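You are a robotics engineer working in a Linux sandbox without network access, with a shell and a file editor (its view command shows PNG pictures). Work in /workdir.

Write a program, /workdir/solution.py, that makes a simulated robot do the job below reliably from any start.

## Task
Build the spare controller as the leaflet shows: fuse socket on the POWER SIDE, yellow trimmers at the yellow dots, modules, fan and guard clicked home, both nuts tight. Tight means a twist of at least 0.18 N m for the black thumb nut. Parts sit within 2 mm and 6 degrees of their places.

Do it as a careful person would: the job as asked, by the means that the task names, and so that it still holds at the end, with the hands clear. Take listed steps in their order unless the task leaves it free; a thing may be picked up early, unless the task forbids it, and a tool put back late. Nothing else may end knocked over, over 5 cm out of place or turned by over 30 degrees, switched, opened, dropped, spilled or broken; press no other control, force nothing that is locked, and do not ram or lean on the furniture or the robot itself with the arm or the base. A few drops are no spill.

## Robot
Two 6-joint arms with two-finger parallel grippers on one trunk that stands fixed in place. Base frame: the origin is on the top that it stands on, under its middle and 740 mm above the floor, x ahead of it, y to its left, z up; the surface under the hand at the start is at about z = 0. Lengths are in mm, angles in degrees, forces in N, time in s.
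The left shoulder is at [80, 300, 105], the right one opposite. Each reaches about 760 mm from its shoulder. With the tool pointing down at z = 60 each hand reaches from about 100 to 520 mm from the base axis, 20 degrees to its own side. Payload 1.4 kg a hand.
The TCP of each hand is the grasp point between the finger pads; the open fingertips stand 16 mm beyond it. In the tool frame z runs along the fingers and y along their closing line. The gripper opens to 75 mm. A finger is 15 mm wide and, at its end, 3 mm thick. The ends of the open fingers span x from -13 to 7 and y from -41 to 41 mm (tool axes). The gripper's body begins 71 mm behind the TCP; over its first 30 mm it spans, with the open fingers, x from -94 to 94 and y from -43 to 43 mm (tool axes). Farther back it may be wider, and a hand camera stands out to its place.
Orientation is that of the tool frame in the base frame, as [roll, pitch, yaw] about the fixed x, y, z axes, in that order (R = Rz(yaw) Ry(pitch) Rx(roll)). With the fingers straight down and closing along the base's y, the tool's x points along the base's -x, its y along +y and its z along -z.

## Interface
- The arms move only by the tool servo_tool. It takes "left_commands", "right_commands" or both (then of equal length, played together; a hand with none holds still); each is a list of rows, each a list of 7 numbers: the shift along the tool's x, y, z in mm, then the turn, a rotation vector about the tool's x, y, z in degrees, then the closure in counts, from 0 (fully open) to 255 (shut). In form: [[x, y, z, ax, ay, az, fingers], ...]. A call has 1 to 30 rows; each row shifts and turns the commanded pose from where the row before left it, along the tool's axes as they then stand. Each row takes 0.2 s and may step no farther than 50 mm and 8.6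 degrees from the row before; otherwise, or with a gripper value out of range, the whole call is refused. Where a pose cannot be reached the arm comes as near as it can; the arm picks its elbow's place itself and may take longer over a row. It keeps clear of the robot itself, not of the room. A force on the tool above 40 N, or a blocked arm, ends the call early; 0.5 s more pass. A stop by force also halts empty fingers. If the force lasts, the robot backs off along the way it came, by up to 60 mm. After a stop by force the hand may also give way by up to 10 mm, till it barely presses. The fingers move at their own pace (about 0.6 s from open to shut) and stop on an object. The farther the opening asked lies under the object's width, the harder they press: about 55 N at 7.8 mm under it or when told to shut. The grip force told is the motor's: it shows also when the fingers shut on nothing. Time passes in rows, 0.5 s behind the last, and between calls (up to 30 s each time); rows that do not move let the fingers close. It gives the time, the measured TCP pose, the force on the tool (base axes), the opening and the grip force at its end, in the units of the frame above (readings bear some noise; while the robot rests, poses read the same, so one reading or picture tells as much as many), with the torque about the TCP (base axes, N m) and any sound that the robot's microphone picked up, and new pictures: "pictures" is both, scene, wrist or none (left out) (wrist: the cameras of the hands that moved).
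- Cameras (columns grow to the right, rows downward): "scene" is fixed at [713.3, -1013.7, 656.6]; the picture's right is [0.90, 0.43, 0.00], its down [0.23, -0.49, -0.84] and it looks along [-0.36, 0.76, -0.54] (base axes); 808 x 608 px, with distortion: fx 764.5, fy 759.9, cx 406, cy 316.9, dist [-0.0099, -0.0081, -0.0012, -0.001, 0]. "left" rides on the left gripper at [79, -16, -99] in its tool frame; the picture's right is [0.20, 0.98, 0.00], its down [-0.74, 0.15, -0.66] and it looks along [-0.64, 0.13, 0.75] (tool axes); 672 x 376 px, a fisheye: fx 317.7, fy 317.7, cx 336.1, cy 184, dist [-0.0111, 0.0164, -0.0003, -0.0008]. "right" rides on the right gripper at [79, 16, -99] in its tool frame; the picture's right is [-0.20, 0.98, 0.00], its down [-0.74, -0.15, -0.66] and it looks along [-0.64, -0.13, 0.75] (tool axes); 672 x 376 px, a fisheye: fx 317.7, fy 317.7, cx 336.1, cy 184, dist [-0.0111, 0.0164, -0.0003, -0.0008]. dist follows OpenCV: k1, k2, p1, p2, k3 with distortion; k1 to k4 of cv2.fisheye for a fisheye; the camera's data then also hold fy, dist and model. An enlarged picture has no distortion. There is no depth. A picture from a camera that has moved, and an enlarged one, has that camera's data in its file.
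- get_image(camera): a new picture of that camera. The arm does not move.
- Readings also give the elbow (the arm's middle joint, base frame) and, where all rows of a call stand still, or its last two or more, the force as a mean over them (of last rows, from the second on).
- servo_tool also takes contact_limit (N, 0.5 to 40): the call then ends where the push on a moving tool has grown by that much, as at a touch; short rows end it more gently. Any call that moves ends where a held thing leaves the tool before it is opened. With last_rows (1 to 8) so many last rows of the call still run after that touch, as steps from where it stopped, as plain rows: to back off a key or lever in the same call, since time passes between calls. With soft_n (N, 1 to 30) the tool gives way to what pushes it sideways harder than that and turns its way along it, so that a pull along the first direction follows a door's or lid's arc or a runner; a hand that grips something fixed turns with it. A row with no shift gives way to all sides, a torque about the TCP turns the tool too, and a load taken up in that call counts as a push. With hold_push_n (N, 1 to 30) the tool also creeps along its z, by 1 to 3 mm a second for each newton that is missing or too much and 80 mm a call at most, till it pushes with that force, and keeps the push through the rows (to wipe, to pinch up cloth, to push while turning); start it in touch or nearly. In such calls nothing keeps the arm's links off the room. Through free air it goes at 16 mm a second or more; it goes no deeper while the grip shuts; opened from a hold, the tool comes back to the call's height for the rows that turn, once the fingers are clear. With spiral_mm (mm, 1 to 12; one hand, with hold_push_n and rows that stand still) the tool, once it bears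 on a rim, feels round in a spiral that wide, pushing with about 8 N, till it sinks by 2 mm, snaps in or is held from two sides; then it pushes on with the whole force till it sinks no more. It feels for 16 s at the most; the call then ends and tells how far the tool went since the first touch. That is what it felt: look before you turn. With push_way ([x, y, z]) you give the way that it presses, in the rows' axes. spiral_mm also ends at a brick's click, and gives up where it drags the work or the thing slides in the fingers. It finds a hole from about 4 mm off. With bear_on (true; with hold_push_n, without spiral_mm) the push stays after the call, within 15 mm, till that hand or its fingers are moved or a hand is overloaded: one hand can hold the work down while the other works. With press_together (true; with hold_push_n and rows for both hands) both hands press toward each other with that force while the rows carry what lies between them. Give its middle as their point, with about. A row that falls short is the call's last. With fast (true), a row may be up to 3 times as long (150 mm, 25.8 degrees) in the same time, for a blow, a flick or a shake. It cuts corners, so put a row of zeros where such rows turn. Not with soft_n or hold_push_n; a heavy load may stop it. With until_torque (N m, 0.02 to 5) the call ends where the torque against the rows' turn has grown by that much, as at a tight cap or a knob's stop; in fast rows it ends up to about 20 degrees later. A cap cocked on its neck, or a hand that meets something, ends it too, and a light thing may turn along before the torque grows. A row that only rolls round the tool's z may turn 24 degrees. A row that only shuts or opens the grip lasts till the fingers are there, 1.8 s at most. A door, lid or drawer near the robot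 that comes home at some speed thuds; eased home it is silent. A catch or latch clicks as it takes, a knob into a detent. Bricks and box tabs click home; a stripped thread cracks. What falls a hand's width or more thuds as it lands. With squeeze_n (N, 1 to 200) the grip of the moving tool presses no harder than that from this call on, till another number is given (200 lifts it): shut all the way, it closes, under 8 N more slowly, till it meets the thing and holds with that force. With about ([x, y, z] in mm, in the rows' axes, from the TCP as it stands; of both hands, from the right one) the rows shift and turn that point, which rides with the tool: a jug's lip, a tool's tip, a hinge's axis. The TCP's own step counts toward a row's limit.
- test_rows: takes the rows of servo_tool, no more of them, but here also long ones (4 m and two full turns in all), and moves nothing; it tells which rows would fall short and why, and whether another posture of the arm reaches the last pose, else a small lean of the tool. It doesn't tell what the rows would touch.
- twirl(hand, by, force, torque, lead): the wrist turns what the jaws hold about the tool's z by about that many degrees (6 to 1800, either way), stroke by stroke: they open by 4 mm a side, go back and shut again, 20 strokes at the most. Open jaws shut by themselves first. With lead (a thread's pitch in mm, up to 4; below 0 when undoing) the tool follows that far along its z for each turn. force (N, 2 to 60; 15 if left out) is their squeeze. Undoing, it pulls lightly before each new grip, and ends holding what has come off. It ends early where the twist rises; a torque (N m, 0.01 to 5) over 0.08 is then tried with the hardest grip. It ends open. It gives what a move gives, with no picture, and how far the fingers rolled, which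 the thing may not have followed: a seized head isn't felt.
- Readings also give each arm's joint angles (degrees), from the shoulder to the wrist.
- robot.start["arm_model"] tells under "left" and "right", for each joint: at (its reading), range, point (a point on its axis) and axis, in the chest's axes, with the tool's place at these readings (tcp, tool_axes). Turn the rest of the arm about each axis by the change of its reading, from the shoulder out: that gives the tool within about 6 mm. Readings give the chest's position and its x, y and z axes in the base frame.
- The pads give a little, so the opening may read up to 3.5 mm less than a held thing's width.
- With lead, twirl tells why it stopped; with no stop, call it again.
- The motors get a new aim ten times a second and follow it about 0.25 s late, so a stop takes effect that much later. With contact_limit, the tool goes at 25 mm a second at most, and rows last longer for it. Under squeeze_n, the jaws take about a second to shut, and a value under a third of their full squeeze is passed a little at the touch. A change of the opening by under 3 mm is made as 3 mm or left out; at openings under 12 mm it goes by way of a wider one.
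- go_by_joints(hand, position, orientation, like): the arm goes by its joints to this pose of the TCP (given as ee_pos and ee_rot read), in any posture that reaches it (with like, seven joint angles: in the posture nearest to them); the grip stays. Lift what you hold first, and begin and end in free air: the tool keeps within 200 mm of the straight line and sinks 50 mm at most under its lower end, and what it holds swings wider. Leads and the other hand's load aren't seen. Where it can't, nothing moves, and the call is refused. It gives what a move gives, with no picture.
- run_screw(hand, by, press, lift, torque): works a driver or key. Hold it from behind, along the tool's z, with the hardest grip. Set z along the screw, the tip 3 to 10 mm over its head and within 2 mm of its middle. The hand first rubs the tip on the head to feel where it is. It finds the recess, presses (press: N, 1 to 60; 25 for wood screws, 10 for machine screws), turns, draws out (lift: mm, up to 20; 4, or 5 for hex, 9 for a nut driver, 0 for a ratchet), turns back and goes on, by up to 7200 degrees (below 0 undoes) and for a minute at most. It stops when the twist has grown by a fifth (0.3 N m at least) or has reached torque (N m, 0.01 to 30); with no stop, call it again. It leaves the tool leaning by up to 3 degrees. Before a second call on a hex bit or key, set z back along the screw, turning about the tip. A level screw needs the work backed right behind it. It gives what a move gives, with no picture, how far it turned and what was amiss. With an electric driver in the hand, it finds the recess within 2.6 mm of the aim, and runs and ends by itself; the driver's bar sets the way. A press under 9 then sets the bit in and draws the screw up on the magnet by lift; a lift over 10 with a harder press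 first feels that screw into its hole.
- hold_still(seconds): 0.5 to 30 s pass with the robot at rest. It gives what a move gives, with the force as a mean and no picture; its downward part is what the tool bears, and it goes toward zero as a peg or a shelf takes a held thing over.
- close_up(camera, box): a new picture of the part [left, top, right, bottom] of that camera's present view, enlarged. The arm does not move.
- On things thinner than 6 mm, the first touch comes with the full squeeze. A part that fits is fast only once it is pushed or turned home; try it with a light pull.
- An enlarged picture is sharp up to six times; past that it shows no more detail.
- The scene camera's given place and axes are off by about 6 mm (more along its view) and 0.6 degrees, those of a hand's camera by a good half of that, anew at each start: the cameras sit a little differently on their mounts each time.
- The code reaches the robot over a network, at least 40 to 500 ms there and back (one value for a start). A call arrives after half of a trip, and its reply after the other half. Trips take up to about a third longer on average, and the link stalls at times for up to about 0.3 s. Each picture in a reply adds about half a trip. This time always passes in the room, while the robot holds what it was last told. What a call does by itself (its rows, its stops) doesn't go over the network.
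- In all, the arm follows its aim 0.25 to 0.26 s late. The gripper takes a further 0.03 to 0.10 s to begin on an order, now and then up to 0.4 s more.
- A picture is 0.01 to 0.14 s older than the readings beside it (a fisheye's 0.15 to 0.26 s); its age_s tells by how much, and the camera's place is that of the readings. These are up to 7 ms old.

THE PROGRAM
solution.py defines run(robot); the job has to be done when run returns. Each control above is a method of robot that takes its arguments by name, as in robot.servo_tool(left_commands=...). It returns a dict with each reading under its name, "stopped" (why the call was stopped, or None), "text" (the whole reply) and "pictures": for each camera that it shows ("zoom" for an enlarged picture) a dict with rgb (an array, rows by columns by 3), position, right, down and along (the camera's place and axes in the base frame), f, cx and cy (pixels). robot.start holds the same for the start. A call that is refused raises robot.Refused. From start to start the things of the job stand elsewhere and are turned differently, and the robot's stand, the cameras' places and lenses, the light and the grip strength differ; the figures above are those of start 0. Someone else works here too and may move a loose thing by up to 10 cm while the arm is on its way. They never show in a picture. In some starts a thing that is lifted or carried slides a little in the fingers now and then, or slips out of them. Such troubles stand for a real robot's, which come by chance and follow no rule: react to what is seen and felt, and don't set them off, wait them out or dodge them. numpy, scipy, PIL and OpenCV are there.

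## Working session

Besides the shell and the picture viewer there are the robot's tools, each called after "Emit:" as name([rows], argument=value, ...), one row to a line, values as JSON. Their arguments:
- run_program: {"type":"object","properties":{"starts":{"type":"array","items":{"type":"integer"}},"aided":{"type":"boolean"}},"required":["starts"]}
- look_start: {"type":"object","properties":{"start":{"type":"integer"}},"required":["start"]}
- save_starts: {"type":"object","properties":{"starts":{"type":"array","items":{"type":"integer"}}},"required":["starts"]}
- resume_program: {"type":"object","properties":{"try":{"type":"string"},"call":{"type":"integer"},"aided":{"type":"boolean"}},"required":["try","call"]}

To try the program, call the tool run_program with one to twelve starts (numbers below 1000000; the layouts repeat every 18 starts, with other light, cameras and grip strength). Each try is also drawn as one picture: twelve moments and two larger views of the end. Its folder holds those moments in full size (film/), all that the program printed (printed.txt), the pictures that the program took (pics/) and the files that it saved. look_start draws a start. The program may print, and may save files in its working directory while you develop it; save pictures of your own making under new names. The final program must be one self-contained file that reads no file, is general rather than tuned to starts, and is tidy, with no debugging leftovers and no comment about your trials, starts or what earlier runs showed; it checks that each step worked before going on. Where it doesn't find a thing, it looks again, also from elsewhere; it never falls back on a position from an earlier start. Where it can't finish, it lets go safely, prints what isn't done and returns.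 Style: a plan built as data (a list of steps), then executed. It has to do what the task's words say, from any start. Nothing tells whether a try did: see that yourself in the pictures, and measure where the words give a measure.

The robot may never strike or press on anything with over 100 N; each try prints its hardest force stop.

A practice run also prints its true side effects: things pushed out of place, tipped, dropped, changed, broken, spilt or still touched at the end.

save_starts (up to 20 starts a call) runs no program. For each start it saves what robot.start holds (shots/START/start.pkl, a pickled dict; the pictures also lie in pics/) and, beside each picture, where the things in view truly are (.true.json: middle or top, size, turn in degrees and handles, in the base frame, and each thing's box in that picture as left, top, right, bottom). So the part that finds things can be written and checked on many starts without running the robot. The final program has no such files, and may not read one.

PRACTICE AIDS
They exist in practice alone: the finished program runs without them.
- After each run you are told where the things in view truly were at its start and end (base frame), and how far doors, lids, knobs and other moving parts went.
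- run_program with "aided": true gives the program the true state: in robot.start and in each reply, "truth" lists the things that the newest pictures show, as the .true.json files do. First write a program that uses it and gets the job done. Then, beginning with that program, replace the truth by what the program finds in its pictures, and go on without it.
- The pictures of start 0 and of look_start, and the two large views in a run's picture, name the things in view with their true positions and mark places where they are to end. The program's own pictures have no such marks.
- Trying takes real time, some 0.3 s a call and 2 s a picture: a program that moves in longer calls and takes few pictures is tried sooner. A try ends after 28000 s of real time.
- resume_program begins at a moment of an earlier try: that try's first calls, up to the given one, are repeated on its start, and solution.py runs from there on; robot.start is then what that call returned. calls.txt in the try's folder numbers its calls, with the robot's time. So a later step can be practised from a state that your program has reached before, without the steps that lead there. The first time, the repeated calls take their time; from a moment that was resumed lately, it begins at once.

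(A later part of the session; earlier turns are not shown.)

```bash
cd /workdir; cat src/e_arm.py src/f_bench.py src/g_calibration.py
```

```text
# ---------------------------------------------------------------- arms

# Joints: turn, shoulder, elbow, wrist pitch, wrist side, roll; the axis of each and the link before it.
AXES = (2, 1, 1, 1, 0, 2)
LINKS = ((0, 0, 0), (20, 0, 105), (0, 0, 264), (-60, 0, 245), (0, 0, 74), (0, 0, 0))
TOOL = pose((44, 0, 166.3))
# The left arm's ranges; turned farther inward, it would meet the robot's pole.
LOWEST, HIGHEST = np.array([-91, -86, 4, -86, -86, -117.0]), np.array([140, 116, 172, 87, 86, 117.0])
SAG = np.array([0, 0.15, 0.08, 0, 0, 0])
FRICTION = np.array([0.17, 0.65, 0.38, 0.22, 0.27, 0.25])
FULL_OPENING = 75.0
FOLDED, PARKED = np.array([0, -20, 60, 85, 0, 0.0]), np.array([135, 0, 55, 85, 0, 0.0])
FINGER_TIP = np.array([0.55, 0, 16])
# Sections of a finger: z, then its span in x and, from the opening outward, in y.
FINGER = ((16, -4.7, 5.8, 0.06, 2.8), (-11, -31.8, 6.1, 0.6, 7.4), (-26, -50, 6.6, 1.6, 13.2),
          (-46, -93, 7.2, 2.9, 23), (-66, -93, 8, 3, 31))


def turning(axis, angles):
    """A stack of turns about one of the three axes."""
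    frames = np.tile(np.eye(4), np.shape(angles) + (1, 1))
    i, j = (axis + 1) % 3, (axis + 2) % 3
    frames[..., i, i] = frames[..., j, j] = np.cos(np.radians(angles))
    frames[..., j, i] = np.sin(np.radians(angles))
    frames[..., i, j] = -frames[..., j, i]
    return frames


def fingers(opening):
    solids = []
    for side in both(1):
        rings = [box((x0, x1), sorted((side * (opening / 2 + y0), side * (opening / 2 + y1))), (z, z), "black").top
                 for z, x0, x1, y0, y1 in FINGER]
        solids += [Solid(foot, top, "black") for top, foot in zip(rings, rings[1:])]
    return solids


def hand_body(side):
    """Plate, motor and camera, in the tool frame."""
    camera = box(span(11.5), span(15, -16 * side), span(11.5), "other")
    return [box((-94, 8), span(43), (-85, -58), "other"), box((-92, -72), span(15), (-102, -80), "other"),
            rod(-44, 0, 33, (-200, -80), "other", 8), box((-15, 85), span(12, -8 * side), (-118, -103), "other"),
            shifted(pose((89, 0, -101), (0, 45, 0)), camera)]


ARM_LINKS = [Shape(solids) for solids in (
    [rod(0, 0, 48, (0, 140), "other", 8)], [box(span(40), span(42), (-40, 300), "other")],
    [box((-92, 40), span(44), (-40, 70), "other"), box((-92, -28), span(34), (0, 280), "other")],
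    [box((-48, 40), span(44), (-40, 110), "other")], [box(span(42), span(38), (-36, 60), "other")])]
STAND = Shape([
    rod(0, 0, 54, (0, 45), "other"), rod(0, 0, 42, (0, 140), "other", 8),
    shifted(pose((0, 0, 90), (0, -17, 0)), rod(0, 0, 28, (0, 480), "other", 8)),
    box((-200, -75), span(80), (520, 630), "other"),
    *[box(span(37, 60), span(101, y), (0, 3), "other") for y in both(300)]])


class Trouble(Exception):
    """An action did not go as planned."""


class Arm:
    """One arm. Its joints and poses are the true ones, as far as its trim is known."""

    def __init__(self, robot, name):
        self.robot, self.name, self.side = robot, name, 1 if name == "left" else -1
        self.foot = np.array([60.0, 300.0 * self.side, 0.0])
        self.reply, self.lens = robot.start, robot.start["pictures"][name]
        self.trim = np.zeros(6)
        self.mount = self.given_mount = inv(self.read_pose) @ camera_pose(self.lens)
        self.grey = grey_tone(self.lens["rgb"])
        self.parked = PARKED * (self.side, 1, 1, 1, 1, 1)
        self.command, self.closure, self.calibrated, self.snapped = None, 0, False, False
        self.held, self.hold = None, None       # the thing in the hand, and its pose in the tool frame

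    def frames(self, joints):
        """The frames of the six links and the tool, for joints or a stack of them."""
        frames = [pose(self.foot)]
        for axis, link, angles in zip(AXES, LINKS, np.moveaxis(joints, -1, 0)):
            frames.append(frames[-1] @ pose(link) @ turning(axis, angles))
        return frames[1:] + [frames[-1] @ TOOL]

    def tool_at(self, joints):
        return self.frames(joints)[-1]

    def solve(self, tools):
        """The joints for a tool pose or a stack of them; not numbers where the arm is too short."""
        wrist = (tools @ inv(TOOL))[..., :3, 3] - self.foot - 105 * UP
        turn = np.degrees(np.arctan2(wrist[..., 1], wrist[..., 0]))
        tools = turning(2, -turn) @ tools
        side = -np.degrees(np.arcsin(np.clip(tools[..., 1, 2], -1, 1)))
        pitch = np.arctan2(tools[..., 0, 2], tools[..., 2, 2]) % (2 * np.pi)
        out = norm(wrist[..., :2], axis=-1) - 20 - 74 * np.sin(pitch)
        up = wrist[..., 2] - 74 * np.cos(pitch)
        upper, fore = 264, np.hypot(60, 245)
        cosine = (out ** 2 + up ** 2 - upper ** 2 - fore ** 2) / (2 * upper * fore)
        bend = np.arccos(np.where(abs(cosine) < 0.985, cosine, np.nan))
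        shoulder = np.degrees(np.arctan2(out, up) - np.arctan2(fore * np.sin(bend), upper + fore * cosine))
        elbow, pitch = np.degrees(bend + np.arctan2(60, 245)), np.degrees(pitch)
        rolled = turning(0, -side) @ turning(1, -pitch) @ tools
        roll = np.degrees(np.arctan2(rolled[..., 1, 0], rolled[..., 0, 0]))
        return np.stack([turn, shoulder, elbow, pitch - shoulder - elbow, side, roll], -1)

    def leeway(self, joints):
        """How far the nearest joint is from its end; below 0 where the pose is out of reach."""
        joints = (joints - self.trim) * (self.side, 1, 1, 1, 1, 1)
        return np.nan_to_num(np.minimum(joints - LOWEST, HIGHEST - joints).min(-1), nan=-99)

    def bodies(self, joints):
        """The shapes that make up the arm, with their poses."""
        frames = self.frames(joints)
        return [*zip(ARM_LINKS, frames), (Shape(hand_body(self.side) + fingers(self.opening)), frames[-1])]

    def rise(self, joints, height):
        """Joints on a way up from these: straight up where the arm can, else by the shoulder."""
        path = [joints]
        steps = int(np.ceil(height / 8))
        for _ in range(steps):
            tool = self.tool_at(path[-1])
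            straight = self.solve(moved(tool, height / steps * UP))
            lever = norm(tool[:2, 3] - self.foot[:2]) - 20
            swung = path[-1] - (0, np.degrees(height / steps / lever), 0, 0, 0, 0)
            easy = self.leeway(straight) > 1 and abs(straight - path[-1]).max() < 7
            path.append(straight if easy else swung)
        return path

    def read(self, name):
        return self.reply[f"{self.name}_{name}"]

    @property
    def read_pose(self):
        frame = pose(self.read("ee_pos"))
        frame[:3, :3] = Rotation.from_euler("xyz", self.read("ee_rot"), degrees=True).as_matrix()
        return frame

    @property
    def read_joints(self):
        return self.solve(self.read_pose)

    @property
    def joints(self):
        return self.read_joints + self.trim

    @property
    def tool(self):
        return self.tool_at(self.joints)

    @property
    def opening(self):
        return self.read("gripper_width")

    def relax(self):
        """Sets the command to where the arm is, which ends any push."""
        self.command = self.read_joints
        self.reply = self.robot.go_by_joints(hand=self.name, position=self.read("ee_pos"),
                                             orientation=self.read("ee_rot"), like=self.read("joint angles"))

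    def send(self, steps, **options):
        rows = [[*map(float, step), self.closure] for step in steps]
        self.reply = self.robot.servo_tool(**{f"{self.name}_commands": rows}, **options)
        self.snapped |= any(sound in self.reply["text"] for sound in ("heard: snap", "heard: click"))
        ended = bool(self.reply["stopped"]) or "out of reach" in self.reply["text"]
        if ended or "hold_push_n" in options:
            self.command = None
        return not ended

    def lead(self, command, way):
        """What to add to a command, so that joints that go this way overcome their friction."""
        lag = command - self.read_joints + SAG
        moving = np.sign(way) * np.maximum(np.sign(way) * lag, 0.85 * FRICTION)
        share = np.clip(abs(way) / 0.08 - 0.5, 0, 1)
        return share * np.clip(moving, -1.3 * FRICTION, 1.3 * FRICTION) + (1 - share) * lag - SAG

    def follow(self, path, stride=45.0, **options):
        """Goes through these joints by rows no longer than the stride; False if the call ended early."""
        if self.command is None:
            self.relax()
        path = [self.read_joints] + [joints - self.trim for joints in path]
        commands = [joints + self.lead(self.command, joints - last) for last, joints in zip(path, path[1:])]
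        rows = []
        for command in commands:
            for count in itertools.count(1):
                tools = self.tool_at(np.linspace(self.command, command, count + 1))
                steps = np.array([np.r_[step[:3, 3], turn_of(step)] for step in inv(tools[:-1]) @ tools[1:]])
                if norm(steps[:, :3], axis=1).max() <= stride and norm(steps[:, 3:], axis=1).max() <= 8.4:
                    break
            rows += list(steps)
            self.command = command
        return all(self.send(rows[first:first + 30], **options) for first in range(0, len(rows), 30))

    def settle(self, joints, within=0.5, tries=3):
        """Creeps up on these joints until the tool is within so many mm of where they put it."""
        for _ in range(tries):
            miss = offset(self.tool, self.tool_at(joints))
            if norm(miss[:3]) < within and norm(miss[3:]) < within:
                return
            if not self.follow([joints], stride=max(norm(miss[:3]) / 2, 3)):
                raise Trouble("the hand met something")

    def open_to(self, opening, now=True):
        self.closure = int(np.clip(round(255 * (1 - opening / FULL_OPENING)), 0, 255))
        if now:
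            self.send([np.zeros(6)])

    def view(self, point, radius):
        """An enlarged picture from the hand's camera of what lies within a radius of a point."""
        seen = carry(inv(self.tool @ self.mount), point)
        angle = np.arctan2(norm(seen[:2]), seen[2])
        bent = angle * np.polyval([*self.lens["dist"][::-1], 1], angle ** 2)
        middle = (self.lens["cx"], self.lens["cy"]) + self.lens["f"] * bent * seen[:2] / (norm(seen[:2]) + 1e-9)
        size = np.array(self.lens["rgb"].shape[1::-1])
        half = np.clip(self.lens["f"] * np.arctan(radius / norm(seen)), 45, (250, size[1] / 2)).astype(int)
        middle = np.clip(middle, half, size - half).astype(int)
        frame = np.r_[middle - half, middle + half].tolist()
        picture = self.robot.close_up(camera=self.name, box=frame)["pictures"]["zoom"]
        camera = self.tool @ self.mount @ inv(self.read_pose @ self.given_mount) @ camera_pose(picture)
        return View(picture, camera, exposed(picture["rgb"], self.grey))

    def find_mount(self):
        """Corrects the place of the hand's camera by where it sees the fingertips."""
        view, tool = self.view(self.tool[:3, 3], 60), self.tool
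        view.size[1] = min(view.size[1], view.project(carry(tool, [(6, 45, -30), (6, -45, -30)]))[:, 1].min())
        shape = Shape(fingers(self.opening))
        starts = [tool @ pose(shift) for shift in np.r_[np.zeros((1, 3)), 4 * np.eye(3), -4 * np.eye(3)]]
        first = max((view.refine(shape, start, (4, 0.3), 5, 300) for start in starts), key=lambda fit: fit.score)
        fit = view.refine(shape, placed(tool, first.pose[:3, 3]), (2.5, 0.3), 1.5)
        DEV("mount", view, [(shape, fit)], offset(np.eye(4), inv(tool) @ fit.pose))
        if fit.score > 0.4:
            self.mount = inv(fit.pose) @ tool @ self.mount
        return fit.score > 0.4


# ---------------------------------------------------------------- the bench

MAP_CORNER, MAP_SIZE = np.array([-500, -1000]), (1500, 2000)
CLUTTER_HEIGHT = 22
GOOD_FIT = 0.42


@dataclass(eq=False)
class Thing:
    kind: Kind
    pose: np.ndarray
    error: float = 4.0      # how far off its pose may be
    seated: bool = False

    @property
    def middle(self):
        return carry(self.pose, self.kind.shape.middle)

    @property
    def foot(self):
        return carry(self.pose, self.kind.shape.corners)[:, 2].min()

    def spans(self, point):
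        """Whether a point lies over or under it."""
        return (abs(carry(inv(self.pose), point))[:2] < self.kind.shape.bounds[0, 1, :2]).all()


def on_map(grid, points):
    cells = np.clip(np.round(points[..., :2] - MAP_CORNER).astype(int), 0, np.array(MAP_SIZE) - 1)
    return grid[cells[..., 1], cells[..., 0]]


def nearest(kind, frame, reference):
    """Of the poses in which a part looks the same, the one nearest to a reference."""
    return min((frame @ turn for turn in kind.turns), key=lambda each: norm(turn_of(inv(reference) @ each)))


def levelled(view, kind, fit):
    """The fit of a part that rests level, if that does about as well."""
    for rest, turn in itertools.product([*kind.rests, *kind.fallen], kind.turns):
        up = (fit.pose @ turn)[:3, :3] @ rest[2, :3]
        if angle_between(up, UP) < 6 and kind.shape.radius < 45:
            middle = carry(fit.pose, kind.shape.middle)
            guess = pose(middle) @ aligning(up, UP) @ pose(-middle) @ fit.pose
            level = view.refine(kind.shape, guess, (5, 5, 3, 0.5, 0.5, 5), 1)
            return level if level.score > fit.score - 0.06 else fit
    return fit


class Bench:
    """What is known of the things on the bench, and of the room that they leave."""

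    def __init__(self, arms):
        self.arms, self.things = arms, []
        self.seen, self.bare = np.zeros((2, *MAP_SIZE[::-1]), bool)

    def all(self, name):
        return [thing for thing in self.things if thing.kind.name == name]

    def one(self, name):
        return self.all(name)[0]

    def lacks(self, name):
        return KINDS[name].count - len(self.all(name))

    def loose(self, name=None):
        held = [arm.held for arm in self.arms]
        return [thing for thing in (self.all(name) if name else self.things)
                if thing.kind.pinches and not thing.seated and thing not in held]

    def fixtures(self):
        return [(STAND, np.eye(4))] + [(BACKDROP, leaflet.pose) for leaflet in self.all("leaflet")]

    def veil(self, view, *but):
        """Tells a view what may hide things in it."""
        things = [(thing.kind.shape, thing.pose) for thing in self.things if thing not in but]
        view.blockers = self.fixtures() + things + view.arms

    def level(self, point, *but):
        """The height at which a thing would lie at this point."""
        return max([thing.pose[2, 3] + thing.kind.floor for thing in self.things
                    if thing.kind.floor and thing not in but and thing.spans(point)], default=0.0)

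    def put(self, thing, frame):
        """Notes where a loose thing was seen. Its height is known better than the cameras tell it."""
        thing.pose = frame
        gap = thing.foot - (self.level(thing.middle, thing) if thing.kind.shape.radius < 45 else 0)
        if abs(gap) < 14 and thing.kind.name != "board":
            thing.pose = moved(frame, -gap * UP)

    def heights(self, arm, *but):
        """A map of the heights that this arm's hand has to clear."""
        others = [body for other in self.arms for body in other.bodies(other.parked)[:1 if other is arm else None]]
        bodies = [(shape, frame, 8.0) for shape, frame in self.fixtures() + others]
        bodies += [(thing.kind.shape, thing.pose, thing.error) for thing in self.things
                   if thing not in (*but, arm.held) and thing.kind.name != "leaflet"]
        solids = [(carry(frame, np.r_[solid.foot, solid.top]), margin)
                  for shape, frame, margin in bodies for solid in shape.solids]
        grid = np.float32(self.seen & ~self.bare) * CLUTTER_HEIGHT
        layer = np.zeros_like(grid)
        for corners, margin in sorted(solids, key=lambda solid: solid[0][:, 2].max()):
            paint_over(layer, corners[:, :2] - MAP_CORNER, corners[:, 2].max(), margin)
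        return np.maximum(grid, layer)

    def chart(self, view):
        """Notes where the view shows bare bench, and where something unknown."""
        self.veil(view)
        ground = inv(view.camera) @ pose((*MAP_CORNER, 4))
        seen, bare = (cv2.warpPerspective(np.uint8(mask), view.lens @ ground[:3, [0, 1, 3]], MAP_SIZE,
                                          flags=cv2.WARP_INVERSE_MAP | cv2.INTER_NEAREST)
                      for mask in (~view.covered(margin=8), view.bench > 0.5))
        ahead = np.add.outer(ground[2, 1] * np.arange(MAP_SIZE[1]), ground[2, 0] * np.arange(MAP_SIZE[0]))
        seen = (seen > 0) & (ahead + ground[2, 3] > 0)
        odd = cv2.morphologyEx(np.uint8(seen & (bare == 0)), cv2.MORPH_OPEN, np.ones((7, 7)))
        self.seen |= seen
        self.bare[seen] = odd[seen] == 0

    def within_station(self, point):
        bases = self.all("base")
        return not bases or norm(point[:2] - bases[0].middle[:2]) < 560

    def sightings(self, view, kind, close):
        """Fits of a kind of part to the unexplained patches of its paint, the best first."""
        radius, fits = kind.shape.radius, []
        give = 1 if radius < 30 or kind.name in ("base", "board") else 0.3 if close else 0.03
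        spread = (radius / 2, radius / 2, 4 if close else give * (1.5 + radius / 25), 3 * give, 3 * give, 15)
        for pixel in view.seeds(kind)[:12]:
            level = self.level(view.on_level(pixel, 12)[0]) if radius < 45 else 0
            point = view.on_level(pixel, level + 10)[0]
            if not self.within_station(point):
                continue
            attitudes = kind.attitudes(15 if radius < 45 else 7.5)
            fit = view.locate(kind, [kind.resting(each, point, level) for each in attitudes], 0.8 * radius, spread)
            if close and fit.score < 0.65 and fit.paints > 0.3 and (kind.lying or kind.name == "board"):
                leans = [spin(z=way) @ spin(x=25 if kind.lying else 8) @ spin(z=-way) for way in range(0, 360, 60)]
                guesses = [kind.resting(lean @ each, point, level) for lean in leans for each in attitudes]
                fit = max(fit, view.locate(kind, guesses, 0.8 * radius, (10, 10, 4, 12, 12, 15), keep=10),
                          key=lambda each: each.score)
            fits.append(levelled(view, kind, fit) if close else fit)
        return sorted(fits, key=lambda fit: -fit.score * fit.shown ** 0.5)

    def spot(self, view, name, close=False):
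        """Adds such things of a kind as are lacking and show in the view."""
        kind = KINDS[name]
        if not self.lacks(name):
            return
        self.veil(view)
        for fit in self.sightings(view, kind, close):
            thing = Thing(kind, fit.pose, 1.5 if close else 5.0)
            taken = any(norm(other.middle - thing.middle) < 0.6 * kind.shape.radius for other in self.things
                        if 0.5 < other.kind.shape.radius / kind.shape.radius < 2)
            if fit.score * fit.shown ** 0.5 > GOOD_FIT and fit.shown > 0.5 and self.lacks(name) and not taken:
                self.put(thing, fit.pose)
                self.things.append(thing)
                DEV("spot " + name, view, [(kind.shape, fit)], np.r_[thing.middle, fit.pose[2, 3] - thing.pose[2, 3]], quiet=True)

    def spot_leaflet(self, view):
        """The leaflet leans somewhere along a long side of the base."""
        self.veil(view)
        base = self.one("base")
        level = pose(base.middle * (1, 1, 0), (0, 0, heading(base.pose[:3, 0])))
        guesses = [level @ turn @ pose((x, y, 0)) for turn in base.kind.turns
                   for x in (-50, 0, 50) for y in range(160, 320, 30)]
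        fit = max((view.refine(LEAFLET, guess, (30, 30, 0.1, 0.1, 0.1, 8), 25, 150) for guess in guesses),
                  key=lambda fit: fit.score * fit.shown ** 0.5)
        if fit.score < 0.2:
            raise Trouble("the leaflet is not to be seen")
        self.things.append(Thing(KINDS["leaflet"], fit.pose))


# ---------------------------------------------------------------- calibration

class Calibration:
    """Finds the arms' trims and the base's place from sightings of the base."""
    SPREAD = np.r_[[1, 1.5, 1.5, 3, 3, 3] * 2, 12, 12, 2]

    def __init__(self, arms, base_pose):
        self.arms, self.sightings = arms, []
        self.prior = self.state = np.r_[np.zeros(12), base_pose[:2, 3], heading(base_pose[:3, 0])]

    @staticmethod
    def base(state):
        return pose((*state[12:14], 0), (0, 0, state[14]))

    def misses(self, state):
        misses = [(state - self.prior) / self.SPREAD]
        for arm, joints, seen, weights in self.sightings:
            frame = arm.tool_at(joints + state[6 * self.arms.index(arm):][:6]) @ seen
            misses.append(weights @ min((offset(frame @ turn, self.base(state)) for turn in KINDS["base"].turns),
                                        key=lambda miss: norm(miss[3:])))
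        return np.concatenate(misses)

    def add(self, arm, seen, spread):
        """Takes in a sighting, trims the arms, and gives the base's pose."""
        slack = np.diag([1.2] * 3 + [0.3] * 3) ** 2
        self.sightings.append((arm, arm.read_joints, inv(arm.tool) @ seen, inv(np.linalg.cholesky(spread + slack))))
        self.state = least_squares(self.misses, self.state, x_scale=self.SPREAD, loss="soft_l1", f_scale=2).x
        for number, each in enumerate(self.arms):
            each.trim = self.state[6 * number:][:6]
        return self.base(self.state)
```

```bash
cd /workdir; cat src/h_plan.py src/i_move.py
```

```text
# ---------------------------------------------------------------- grips and routes

GRIP_STEP = 3
WRIST = rod(-44, 0, 55, (-260, -160), "other", 8)
GAP, TIGHT_GAP = 4.0, 1.6       # between an open finger and the part: as a rule, and where room is short


@cache
def hand_skin(side, opening):
    """Points on the hand, their normals, and the height by which each has to clear things."""
    near = Shape([solid for solid in fingers(opening) if solid.top[0, 2] > 0])
    far = Shape([solid for solid in fingers(opening) if solid.top[0, 2] < 0] + hand_body(side) + [WRIST])
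    points, normals = map(np.concatenate, zip(near.skin(3), far.skin(7)))
    return points, normals, 0.7 + 0.02 * norm(points - (0, 0, 16), axis=1)


@cache
def crate(kind, margin):
    """Points on the box round a part, and their normals."""
    corners = kind.shape.corners
    return Shape([box(*zip(corners.min(0) - margin, corners.max(0) + margin), "any")]).skin(6)


@dataclass
class Grip:
    """The tool's pose in a part's frame, and the part's width between the fingers."""
    pose: np.ndarray
    width: float
    clean: bool = True      # whether the fingers meet the part nowhere but on the pinch


@cache
def grips_on(kind):
    """For each pinch and either way round, a full circle of grips about the closing line."""
    grips = []
    for pinch, flip in itertools.product(kind.pinches, (1, -1)):
        window = np.array([pinch.x, pinch.y, pinch.z], float)
        middle, half, axis = window.mean(1), np.ptp(window, axis=1) / 2, np.eye(3)[pinch.axis]
        width = 2 * half[pinch.axis]
        skin = np.r_[hand_skin(1, round(width + 1, 1))[0], hand_skin(1, round(width + 2 * GAP))[0]]
        skin = skin[norm(skin, axis=1) < 2 * kind.shape.radius + 16]
        for angle in range(0, 360, GRIP_STEP):
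            way = carry(spin(*axis * angle), np.roll(axis, 1))
            frame = np.eye(4)
            frame[:3, :3] = np.c_[np.cross(flip * axis, way), flip * axis, way]
            tip = middle + np.clip(2.5 * way, -1, 1) * (half - 5.25 * abs(frame[:3, 0]))
            frame = placed(frame, tip) @ pose(-FINGER_TIP)
            points = carry(frame, skin)
            points = points[norm(points - kind.shape.middle, axis=1) < kind.shape.radius, None]
            inside = (points > kind.shape.bounds[:, 0]) & (points < kind.shape.bounds[:, 1])
            grips.append(Grip(frame, width, not inside.all(2).any()))
    return grips


def tilt_of(tools):
    return np.degrees(np.arccos(np.clip(-tools[..., 2, 2], -1, 1)))


@dataclass
class Room:
    """The room that one arm has for one part."""
    arm: Arm
    heights: np.ndarray

    def clearance(self, frames, points, normals, slack=0.0):
        """How far the points stay over everything, in each of these frames."""
        low = (normals @ frames[:, 2, :3].T).min(1) < -0.03
        world = carry(np.float32(frames), points[low])
        return (world[..., 2] - on_map(self.heights, world) - np.broadcast_to(slack, low.shape)[low]).min(1)

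    def costs(self, tools, opening, headroom=0.0):
        """What it costs to come down to each of these tool poses; endless where the arm cannot."""
        leeway = self.arm.leeway(self.arm.solve(tools))
        if headroom:
            leeway = np.minimum(leeway, self.arm.leeway(self.arm.solve(moved(tools, headroom * UP))) + 2)
        costs, able = np.full(len(tools), np.inf), leeway > 3
        if able.any():
            clear = self.clearance(tools[able], *hand_skin(self.arm.side, round(opening)))
            cost = 0.02 * np.maximum(15 - leeway[able], 0) + 0.002 * tilt_of(tools[able])
            costs[able] = np.where(clear > 0, cost, np.inf)
        return costs

    def table(self, frames, grips, gap, headroom=0.0):
        """The costs of all grips on a part in each of these frames, which differ only in place and yaw."""
        costs = np.full((len(frames), len(grips)), np.inf)
        for number, grip in enumerate(grips):
            tool = frames[0] @ grip.pose
            if abs(tool[2, 1]) < 0.6 and tilt_of(tool) < 62:
                costs[:, number] = self.costs(frames @ grip.pose, grip.width + 2 * gap, headroom)
        return costs


@dataclass
class Goal:
    """Where a part is to go, and how it may be held on the way down to there."""
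    poses: list
    headroom: float
    tilt: float

    def costs(self, room, grips, give=0.0):
        """For each of the poses and each grip."""
        costs = []
        for frame in self.poses:
            tilts = tilt_of(frame @ np.array([grip.pose for grip in grips]))
            cost = room.table(moved(frame, give * UP)[None], grips, TIGHT_GAP, self.headroom)[0]
            costs.append(np.where(tilts <= self.tilt + 2 * give, cost + 0.01 * tilts, np.inf))
        return np.array(costs)


class Route:
    """The cheapest chain of grips and stopovers that takes a thing to its goal."""

    def __init__(self, bench, thing, goal, random, direct=True, stops=120):
        self.kind, self.start = thing.kind, thing.pose
        self.rooms = [Room(arm, bench.heights(arm, thing)) for arm in bench.arms]
        grips = grips_on(self.kind)
        extras = np.where([grip.clean for grip in grips], 1.0, np.inf) + [[0.7 * (not arm.calibrated)] for arm in bench.arms]
        self.stops = self.find_stops(bench, random, stops)
        tables = [np.stack([room.table(frames, grips, GAP) for room in self.rooms], 1) for frames in self.stops]
        picks = np.concatenate(tables) + extras
        drops = np.concatenate([self.with_leans(tables[0])] + tables[1:])
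        places = np.concatenate(self.stops)[:, :2, 3]
        detours = sum(norm(places - end[:2, 3], axis=1) for end in (thing.pose, goal.poses[0])) / 2000
        values = finals = np.array([goal.costs(room, grips).min(0) for room in self.rooms])
        for _ in range(3):
            self.worth = np.minimum((picks + values).min((1, 2)), np.inf if direct else 9) + detours
            values = (drops + self.worth[:, None, None]).min(0)
            firsts, values = values, np.minimum(values, finals)
        self.cost, values = np.inf, values if direct else firsts
        for skew, gap, extra in ((0, GAP, 0), (0, TIGHT_GAP, 0.6), (15, 6, 1), (-15, 6, 1), (30, 8, 2), (-30, 8, 2)):
            if extra < self.cost - values.min() - 1:
                turn = pose(thing.middle) @ spin(z=skew) @ pose(-thing.middle)
                totals = np.array([room.table((turn @ thing.pose)[None], grips, gap)[0] for room in self.rooms])
                totals += values + extras + extra
                arm, grip = np.unravel_index(totals.argmin(), totals.shape)
                if totals.min() < self.cost:
                    self.cost, self.room, self.gap, self.grip = totals.min(), self.rooms[arm], gap, grips[grip]
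                    self.approach = inv(thing.pose) @ turn @ thing.pose @ self.grip.pose

    def find_stops(self, bench, random, count):
        """For each rest of the part, poses on bare bench."""
        taken = ~bench.bare | (np.minimum(*(room.heights for room in self.rooms)) > 0)
        space = cv2.distanceTransform(np.uint8(~taken), cv2.DIST_L2, 3)
        points = bench.one("base").middle[:2] + random.uniform(-420, 420, (60 * count, 2))
        size = np.ptp(self.kind.shape.corners, axis=0)
        points = points[on_map(space, points) > max(size[1] / 2 + 10, 30)][:10 * count]
        stops = []
        for rest in self.kind.rests:
            frames = turning(2, random.uniform(0, 360, len(points))) @ self.kind.resting(rest, np.zeros(2))
            frames[:, :2, 3] += points
            frames = frames[~on_map(taken, carry(frames, crate(self.kind, 10)[0][::5])).any(1)]
            stops.append(frames[random.permutation(len(frames))[:count]])
        return [frames for frames in stops if len(frames)]

    def lean_cost(self, lean):
        return 0.5 * (lean / max(self.kind.lean, 1)) ** 2

    def with_leans(self, costs):
        """A part that is let go with a lean needs only the room of the grip that is so much steeper."""
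        circles = costs.reshape(costs.shape[:2] + (-1, 360 // GRIP_STEP))
        steps = int(self.kind.lean // GRIP_STEP)
        return np.min([np.roll(circles, step, -1) + self.lean_cost(step * GRIP_STEP)
                       for step in range(-steps, steps + 1)], 0).reshape(costs.shape)

    def stopover(self, hold):
        """The best pose in which to let go of the part, as it is held."""
        best, choice = 20.0, self.start
        worths = np.split(self.worth, np.cumsum([len(frames) for frames in self.stops]))
        reach = int(self.kind.lean) + 2
        for (frames, worth), turn, lean in itertools.product(
                zip(self.stops, worths), self.kind.turns, range(-reach, reach + 1)):
            frames = frames @ turn @ inv(hold) @ spin(y=lean) @ hold
            frames[:, 2, 3] -= carry(frames[0], self.kind.shape.corners)[:, 2].min()
            tools = frames @ inv(hold)
            if tilt_of(tools[0]) < 65 and abs(tools[0, 2, 1]) < 0.3:
                costs = self.room.costs(tools, self.grip.width + 2 * GAP) + worth + self.lean_cost(lean)
                if costs.min() < best:
                    best, choice = costs.min(), frames[costs.argmin()]
                    DEV("stopover", data=np.r_[lean, tilt_of(tools[0]), best, choice[2, 2]], quiet=None)
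        return choice


# ---------------------------------------------------------------- moving about

HOVER = 40


class Mover:
    """Takes the arms from place to place, one at a time."""

    def __init__(self, robot):
        self.robot, self.random = robot, np.random.default_rng(0)
        self.arms = [Arm(robot, name) for name in ("left", "right")]
        self.bench = Bench(self.arms)

    def other(self, arm):
        return self.arms[arm is self.arms[0]]

    def go(self, arm, path, **options):
        self.other(arm).command = None
        if not arm.follow(path, **options):
            raise Trouble(f"the {arm.name} arm was stopped: {arm.reply['stopped'] or 'out of reach'}")

    def swing(self, arm, joints):
        """Goes to high joints by way of the folded posture, which clears everything on the bench."""
        turn = np.eye(6)[0]
        start = arm.rise(arm.joints, 60)[-1] - 15 * np.eye(6)[1] if arm.tool[2, 3] < 250 else arm.joints
        self.go(arm, [start, FOLDED + start * turn, FOLDED + joints * turn, joints])

    def park(self, arm, joints=None):
        joints = arm.parked if joints is None else joints
        if abs(arm.joints - joints).max() > 8:
            self.swing(arm, joints)

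    def headway(self, room, start, end):
        """The least height by which the hand and its load clear things between these joints."""
        arm = room.arm
        tools = arm.tool_at(np.linspace(start, end, 2 + int(abs(end - start).max() / 2)))
        opening = max(arm.opening, FULL_OPENING * (1 - arm.closure / 255))
        least = room.clearance(tools, *hand_skin(arm.side, round(opening))).min()
        return min(least, room.clearance(tools @ arm.hold, *crate(arm.held.kind, 0)).min()) if arm.held else least

    def travel(self, arm, joints):
        """Goes to these joints over everything, and as low as that allows."""
        self.park(self.other(arm))
        heights = np.maximum(self.bench.heights(arm), 10)
        room = Room(arm, cv2.dilate(heights, np.ones((25, 25))))
        if arm.tool[2, 3] > 250 and abs(arm.joints[0] - joints[0]) > 60:
            self.swing(arm, FOLDED + joints * np.eye(6)[0])
        ups, downs = arm.rise(arm.joints, 240), arm.rise(joints, 240)
        for up, down in sorted(itertools.product((0, 2, 4, 7, 11, 16, 22, 30), repeat=2), key=sum):
            if max(up, down) <= 2 * min(up, down) + 11 and self.headway(room, ups[up], downs[down]) > 14:
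                self.go(arm, ups[1:up + 1][::-3][::-1] + downs[down:0:-3] + [joints])
                break
        else:
            self.swing(arm, downs[-1])
            self.go(arm, downs[::-3])
        DEV("lag", data=arm.command - arm.read_joints)
        arm.relax()

    def vantage(self, arm, point, distance, liking=None):
        """Joints from which the hand's camera looks down on a point, or None."""
        count = 3000
        first, tilt, last, extra = np.random.default_rng(0).uniform(size=(4, count))
        tools = turning(2, 360 * first) @ turning(1, 110 + 70 * tilt) @ turning(2, 360 * last)
        rays = tools[:, :3, :3] @ carry(placed(arm.mount, (0, 0, 0)), (0, -0.22, 0.975))
        distances = distance * (1 + 1.5 * extra ** 3)
        tools[:, :3, 3] = point - rays * distances[:, None] - tools[:, :3, :3] @ arm.mount[:3, 3]
        joints = arm.solve(tools)
        costs = 4 * (1 + rays[:, 2]) + 2 * distances / distance
        costs += norm(joints - arm.joints, axis=1) / 150 if liking is None else liking(joints)
        able = np.flatnonzero((arm.leeway(joints) > 6) & (rays[:, 2] < -0.55))
        room = Room(arm, cv2.dilate(self.bench.heights(arm), np.ones((15, 15))))
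        for i in able[np.argsort(costs[able])]:
            eye = point - rays[i] * distances[i]
            sight = np.linspace(eye, point - 40 * rays[i], 60)
            if self.headway(room, joints[i], joints[i]) > 20 and (on_map(room.heights, sight) < sight[:, 2] + 45).all():
                return joints[i]
        return None
```

```bash
cd /workdir; cat src/j_look.py src/k_handle.py
```

```text
# ---------------------------------------------------------------- looking

SPOTTING_ORDER = ("hood", "tray", "board", "rail", "fuse", "terminal block", "driver", "radio", "fan", "guard", "nut")


def lettering(view, base_pose):
    """How much more print the base's floor shows on its -y side than on its +y side."""
    def print_on(side):
        strip = np.stack(np.meshgrid(np.linspace(-36, 36, 144), side * np.linspace(19, 27, 16), [3]), -1)[:, :, 0]
        light = view.tones_at(view.project(carry(base_pose, strip)))[..., 0]
        return np.median(light.reshape(16, 9, 16).std((0, 2)))
    return print_on(-1) - print_on(1)


class Looker(Mover):
    """Keeps the knowledge of the bench up to date."""

    def __init__(self, robot):
        super().__init__(robot)
        self.calibration, self.scene_error = None, np.eye(4)

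    def lacking(self):
        return [name for name in SPOTTING_ORDER if KINDS[name].pinches and self.bench.lacks(name)]

    def with_arms(self, view):
        for arm in self.arms:
            view.arms += arm.bodies(arm.joints)
            if arm.held:
                arm.held.pose = arm.tool @ arm.hold
        return view

    def picture(self, arm, point, radius):
        return self.with_arms(arm.view(point, radius))

    def overview(self, turn=PARKED[0]):
        """The scene camera's view, with the arms turned out of its way."""
        for arm in self.arms:
            self.park(arm, np.r_[turn * arm.side, (PARKED if turn > 120 else FOLDED)[1:]])
        view = self.with_arms(scene_view(self.robot))
        view.camera = self.scene_error @ view.camera
        return view

    def spot_all(self, view, close):
        for name in SPOTTING_ORDER:
            self.bench.spot(view, name, close)
        self.bench.chart(view)

    def get_bearings(self):
        """Finds the base, its POWER SIDE, the leaflet and all parts, and makes the cameras agree."""
        for turn in (PARKED[0], 100, 60):
            view = self.overview(turn)
            self.bench.spot(view, "hood")
            self.bench.spot(view, "base")
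            if self.bench.all("base"):
                break
        else:
            raise Trouble("the base is not to be seen")
        base = self.bench.one("base")
        self.bench.veil(view, base)
        seen = view.refine(BASE, base.pose, (10, 3), 3).pose
        point = view.on_level(view.project(carry(seen, 10 * UP)), 10)[0]
        base.pose, base.seated = pose(point * (1, 1, 0), (0, 0, heading(seen[:3, 0]))), True
        self.bench.spot_leaflet(view)
        self.calibration = Calibration(self.arms, base.pose)
        side = self.calibrate(min(self.arms, key=lambda arm: norm(arm.foot - base.middle)))
        if abs(side) < 0.1:
            raise Trouble("the words POWER SIDE are not to be read")
        base.pose, base.error = base.pose @ spin(z=180 * (side < 0)), 1.5
        turn = aligning(point - view.eye, carry(base.pose, 10 * UP) - view.eye)
        self.scene_error = pose(view.eye) @ turn @ pose(-view.eye)
        view.camera, self.bench.things = self.scene_error @ view.camera, [base]
        self.bench.spot_leaflet(view)
        self.spot_all(view, close=False)
        self.search()

    def calibrate(self, arm):
        """Looks at the work from several sides; tells on which side the base's floor is lettered."""
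        base, sides = self.bench.one("base"), []
        work = max((thing for thing in self.bench.things if thing.seated and thing.kind.floor),
                   key=lambda thing: thing.pose[2, 3])
        for roll, pitch in ((0, 170), (70, 150), (-70, 150), (0, 125), (40, 170), (-40, 135), (0, 150)):
            def liking(joints):
                return (abs(joints[:, 5] - roll) + abs(joints[:, 1:4].sum(1) - pitch)) / 30
            joints = self.vantage(arm, work.pose[:3, 3], 280, liking)
            if joints is None:
                continue
            arm.open_to(30, now=False)
            self.travel(arm, joints)
            if not sides and not arm.find_mount():
                continue
            view = self.picture(arm, work.middle, 135 if sides else 190)
            self.bench.veil(view, work, base)
            guesses = [work.pose @ spin(z=yaw) for yaw in ((0,) if sides else range(-8, 9, 2))]
            fit = view.locate(work.kind, guesses, 25 if sides else 70, (20, 6), apart=1)
            DEV("calibrate", view, [(work.kind.shape, fit)], offset(fit.pose, work.pose))
            if fit.score > GOOD_FIT:
                sides.append(lettering(view, fit.pose))
                found = self.calibration.add(arm, fit.pose @ inv(work.pose) @ base.pose, fit.spread)
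                change = nearest(base.kind, found, base.pose) @ inv(base.pose)
                self.scene_error = change @ self.scene_error
                for thing in self.bench.things:
                    thing.pose = change @ thing.pose
                DEV("trim", None, [], np.r_[arm.trim, sum(sides)])
            if len(sides) == 4:
                break
        arm.calibrated = len(sides) > 1
        if not arm.calibrated:
            raise Trouble(f"the {arm.name} hand's camera does not find the {work.kind.name}")
        return sum(sides)

    def survey(self, point, radius):
        """Looks down on a place with a hand's camera, and finds all loose things there anew."""
        for arm in sorted(self.arms, key=lambda arm: (not arm.calibrated, norm(arm.foot - point))):
            if self.vantage(arm, point, 1.2 * radius + 110) is not None:
                break
        else:
            return
        if not arm.calibrated:
            self.calibrate(arm)
        arm.open_to(FULL_OPENING, now=False)
        self.travel(arm, self.vantage(arm, point, 1.2 * radius + 110))
        view = self.picture(arm, point, radius)
        for thing in self.bench.loose():
            self.bench.veil(view, *self.bench.loose())
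            if view.outline(thing.kind.shape, thing.pose, 100)[-1] > 0.8:
                self.bench.things.remove(thing)
        self.spot_all(view, close=True)
        DEV("survey", view, [(t.kind.shape, Fit(t.pose)) for t in self.bench.loose()], point)

    def search(self):
        """Looks for the lacking parts with the hands' cameras, first where the least is known."""
        base = self.bench.one("base")
        doubt = cv2.blur(np.float32(~self.bench.bare & (self.bench.heights(self.arms[0]) < 30)), (151, 151))
        grid = carry(base.pose, [(x, y, 0) for x in range(-480, 481, 160) for y in range(-320, 321, 160)])
        grid = [point for point in grid if on_map(doubt, point) > 0]
        grid.sort(key=lambda point: norm(point - base.middle) / 1000 - min(on_map(doubt, point), 0.2))
        for point in grid:
            if not self.lacking():
                return
            self.survey(point * (1, 1, 0), 135)
        if self.lacking():
            raise Trouble(f"nowhere to be found: {', '.join(self.lacking())}")

    def look_for(self, name, point):
        """Finds a lost thing: round about where it was, then from afar, then everywhere."""
        self.survey(point, 150)
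        if self.bench.lacks(name):
            self.spot_all(self.overview(), close=False)
        self.search()

    def inspect(self, thing):
        """Takes a close look at a loose thing; gives it as found anew, or None if it is not there."""
        point = thing.middle
        self.survey(point, thing.kind.shape.radius + 65)
        found = [each for each in self.bench.loose()
                 if each.kind is thing.kind and norm(each.middle - point) < 40 and each.error < 2]
        return min(found, key=lambda each: norm(each.middle - point), default=None)

    def sight(self, arm, thing, reach, spread):
        """The pose of a thing as this hand's camera sees it from where it is."""
        view = self.picture(arm, thing.middle, 1.1 * thing.kind.shape.radius + reach)
        self.bench.veil(view, thing)
        fit = max(view.locate(thing.kind, [thing.pose], reach, spread),
                  view.refine(thing.kind.shape, thing.pose, spread, 2.5), key=lambda each: each.score)
        DEV("sight " + thing.kind.name, view, [(thing.kind.shape, fit)], offset(thing.pose, fit.pose))
        if fit.score < GOOD_FIT:
            raise Trouble(f"the {thing.kind.name} is not where it was")
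        return fit.pose


# ---------------------------------------------------------------- handling

class Handler(Looker):
    """Picks parts up and sets them down."""

    def lift(self, arm, height):
        self.go(arm, arm.rise(arm.joints, height)[1:], stride=10)

    def pick(self, thing, route):
        arm, width = route.room.arm, route.grip.width
        if not arm.calibrated:
            self.calibrate(arm)
        arm.open_to(width + 2 * route.gap + 6, now=False)
        self.travel(arm, arm.rise(arm.solve(thing.pose @ route.approach), HOVER)[-1])
        seen = self.sight(arm, thing, 20, (10, 10, 6, 2, 2, 4))
        joints = arm.solve(seen @ route.approach)
        if arm.leeway(joints) < 0:
            self.bench.put(thing, seen)
            raise Trouble(f"the {thing.kind.name} is out of reach")
        arm.open_to(width + 2 * route.gap, now=False)
        path = arm.rise(joints, HOVER)
        self.go(arm, path[:1:-1], stride=12)
        arm.settle(path[2], 0.8)
        self.go(arm, path[1::-1], stride=5)
        DEV("at grip", data=np.r_[offset(arm.tool, arm.tool_at(joints)), tilt_of(arm.tool), arm.tool[2, 0]])
        arm.settle(joints, 1.0, 1)
        arm.open_to(0)
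        DEV("shut", data=np.r_[arm.opening, width, offset(arm.tool, arm.tool_at(joints))])
        if not -4.5 < arm.opening - width < 2:
            raise Trouble(f"the fingers missed the {thing.kind.name}")
        miss = offset(np.eye(4), inv(arm.tool) @ arm.tool_at(joints)) * (1, 0, 1, 0, 1, 0)
        arm.held, arm.hold = thing, pose(miss[:3], miss[3:]) @ inv(route.grip.pose)
        self.lift(arm, HOVER)
        self.sense_hold(arm)

    def sense_hold(self, arm):
        """Measures how the part sits between the fingers."""
        thing, shape, tool = arm.held, arm.held.kind.shape, arm.tool
        middle = carry(arm.hold, shape.middle)
        view = self.picture(arm, carry(tool, middle), shape.radius + 8)
        view.blockers = view.arms
        across = np.cross((0, 1, 0), middle - arm.mount[:3, 3])
        fits = []
        for slides, pivots in (((0, -1, 1, -2.5, 2.5), (0,)), (range(-9, 10, 3), (-16, -8, 0, 8, 16))):
            for slide, pivot in itertools.product(slides, pivots):
                guess = tool @ pose(middle + slide * across / norm(across), (0, pivot, 0)) @ pose(-middle) @ arm.hold
                fit = view.refine(shape, guess, (2, 0.7, 2, 1.5, 2.5, 1.5), 2.2, 400, tool)
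                fits.append((fit.score - 0.006 * abs(slide) - 0.003 * abs(pivot), fit))
            fit = max(fits, key=lambda each: each[0])[1]
            if fit.score > GOOD_FIT:
                break
        DEV("hold " + thing.kind.name, view, [(shape, fit)], np.r_[offset(arm.hold @ pose(shape.middle), inv(arm.tool) @ fit.pose @ pose(shape.middle)), arm.opening])
        if fit.score < 0.7 * GOOD_FIT:
            raise Trouble(f"the {thing.kind.name} has slipped")
        arm.hold = inv(tool) @ fit.pose

    def touch_down(self, arm, tool):
        """Lowers the hand to a pose, and on till its load rests on something."""
        for depth in (8, 16, 24):
            target = moved(tool, -depth * UP)
            free = arm.follow([arm.solve(target)], stride=3, contact_limit=6)
            DEV("touch", data=np.r_[depth, offset(tool, arm.tool), arm.read("ft_force")])
            if not free or arm.tool[2, 3] - target[2, 3] > 5:
                break

    def let_go(self, arm, gap=GAP):
        thing, width = arm.held, arm.opening
        arm.relax()
        thing.pose, arm.held = arm.tool @ arm.hold, None
        arm.open_to(max(width + 2 * gap + 1, 13))
        self.lift(arm, HOVER)

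    def set_down(self, arm, frame):
        thing, tool = arm.held, frame @ inv(arm.hold)
        DEV("set down", data=frame[:3, 3])
        self.travel(arm, arm.rise(arm.solve(tool), 16)[-1])
        self.touch_down(arm, tool)
        self.let_go(arm)
        self.bench.put(thing, thing.pose)
        thing.error = 4.0
```

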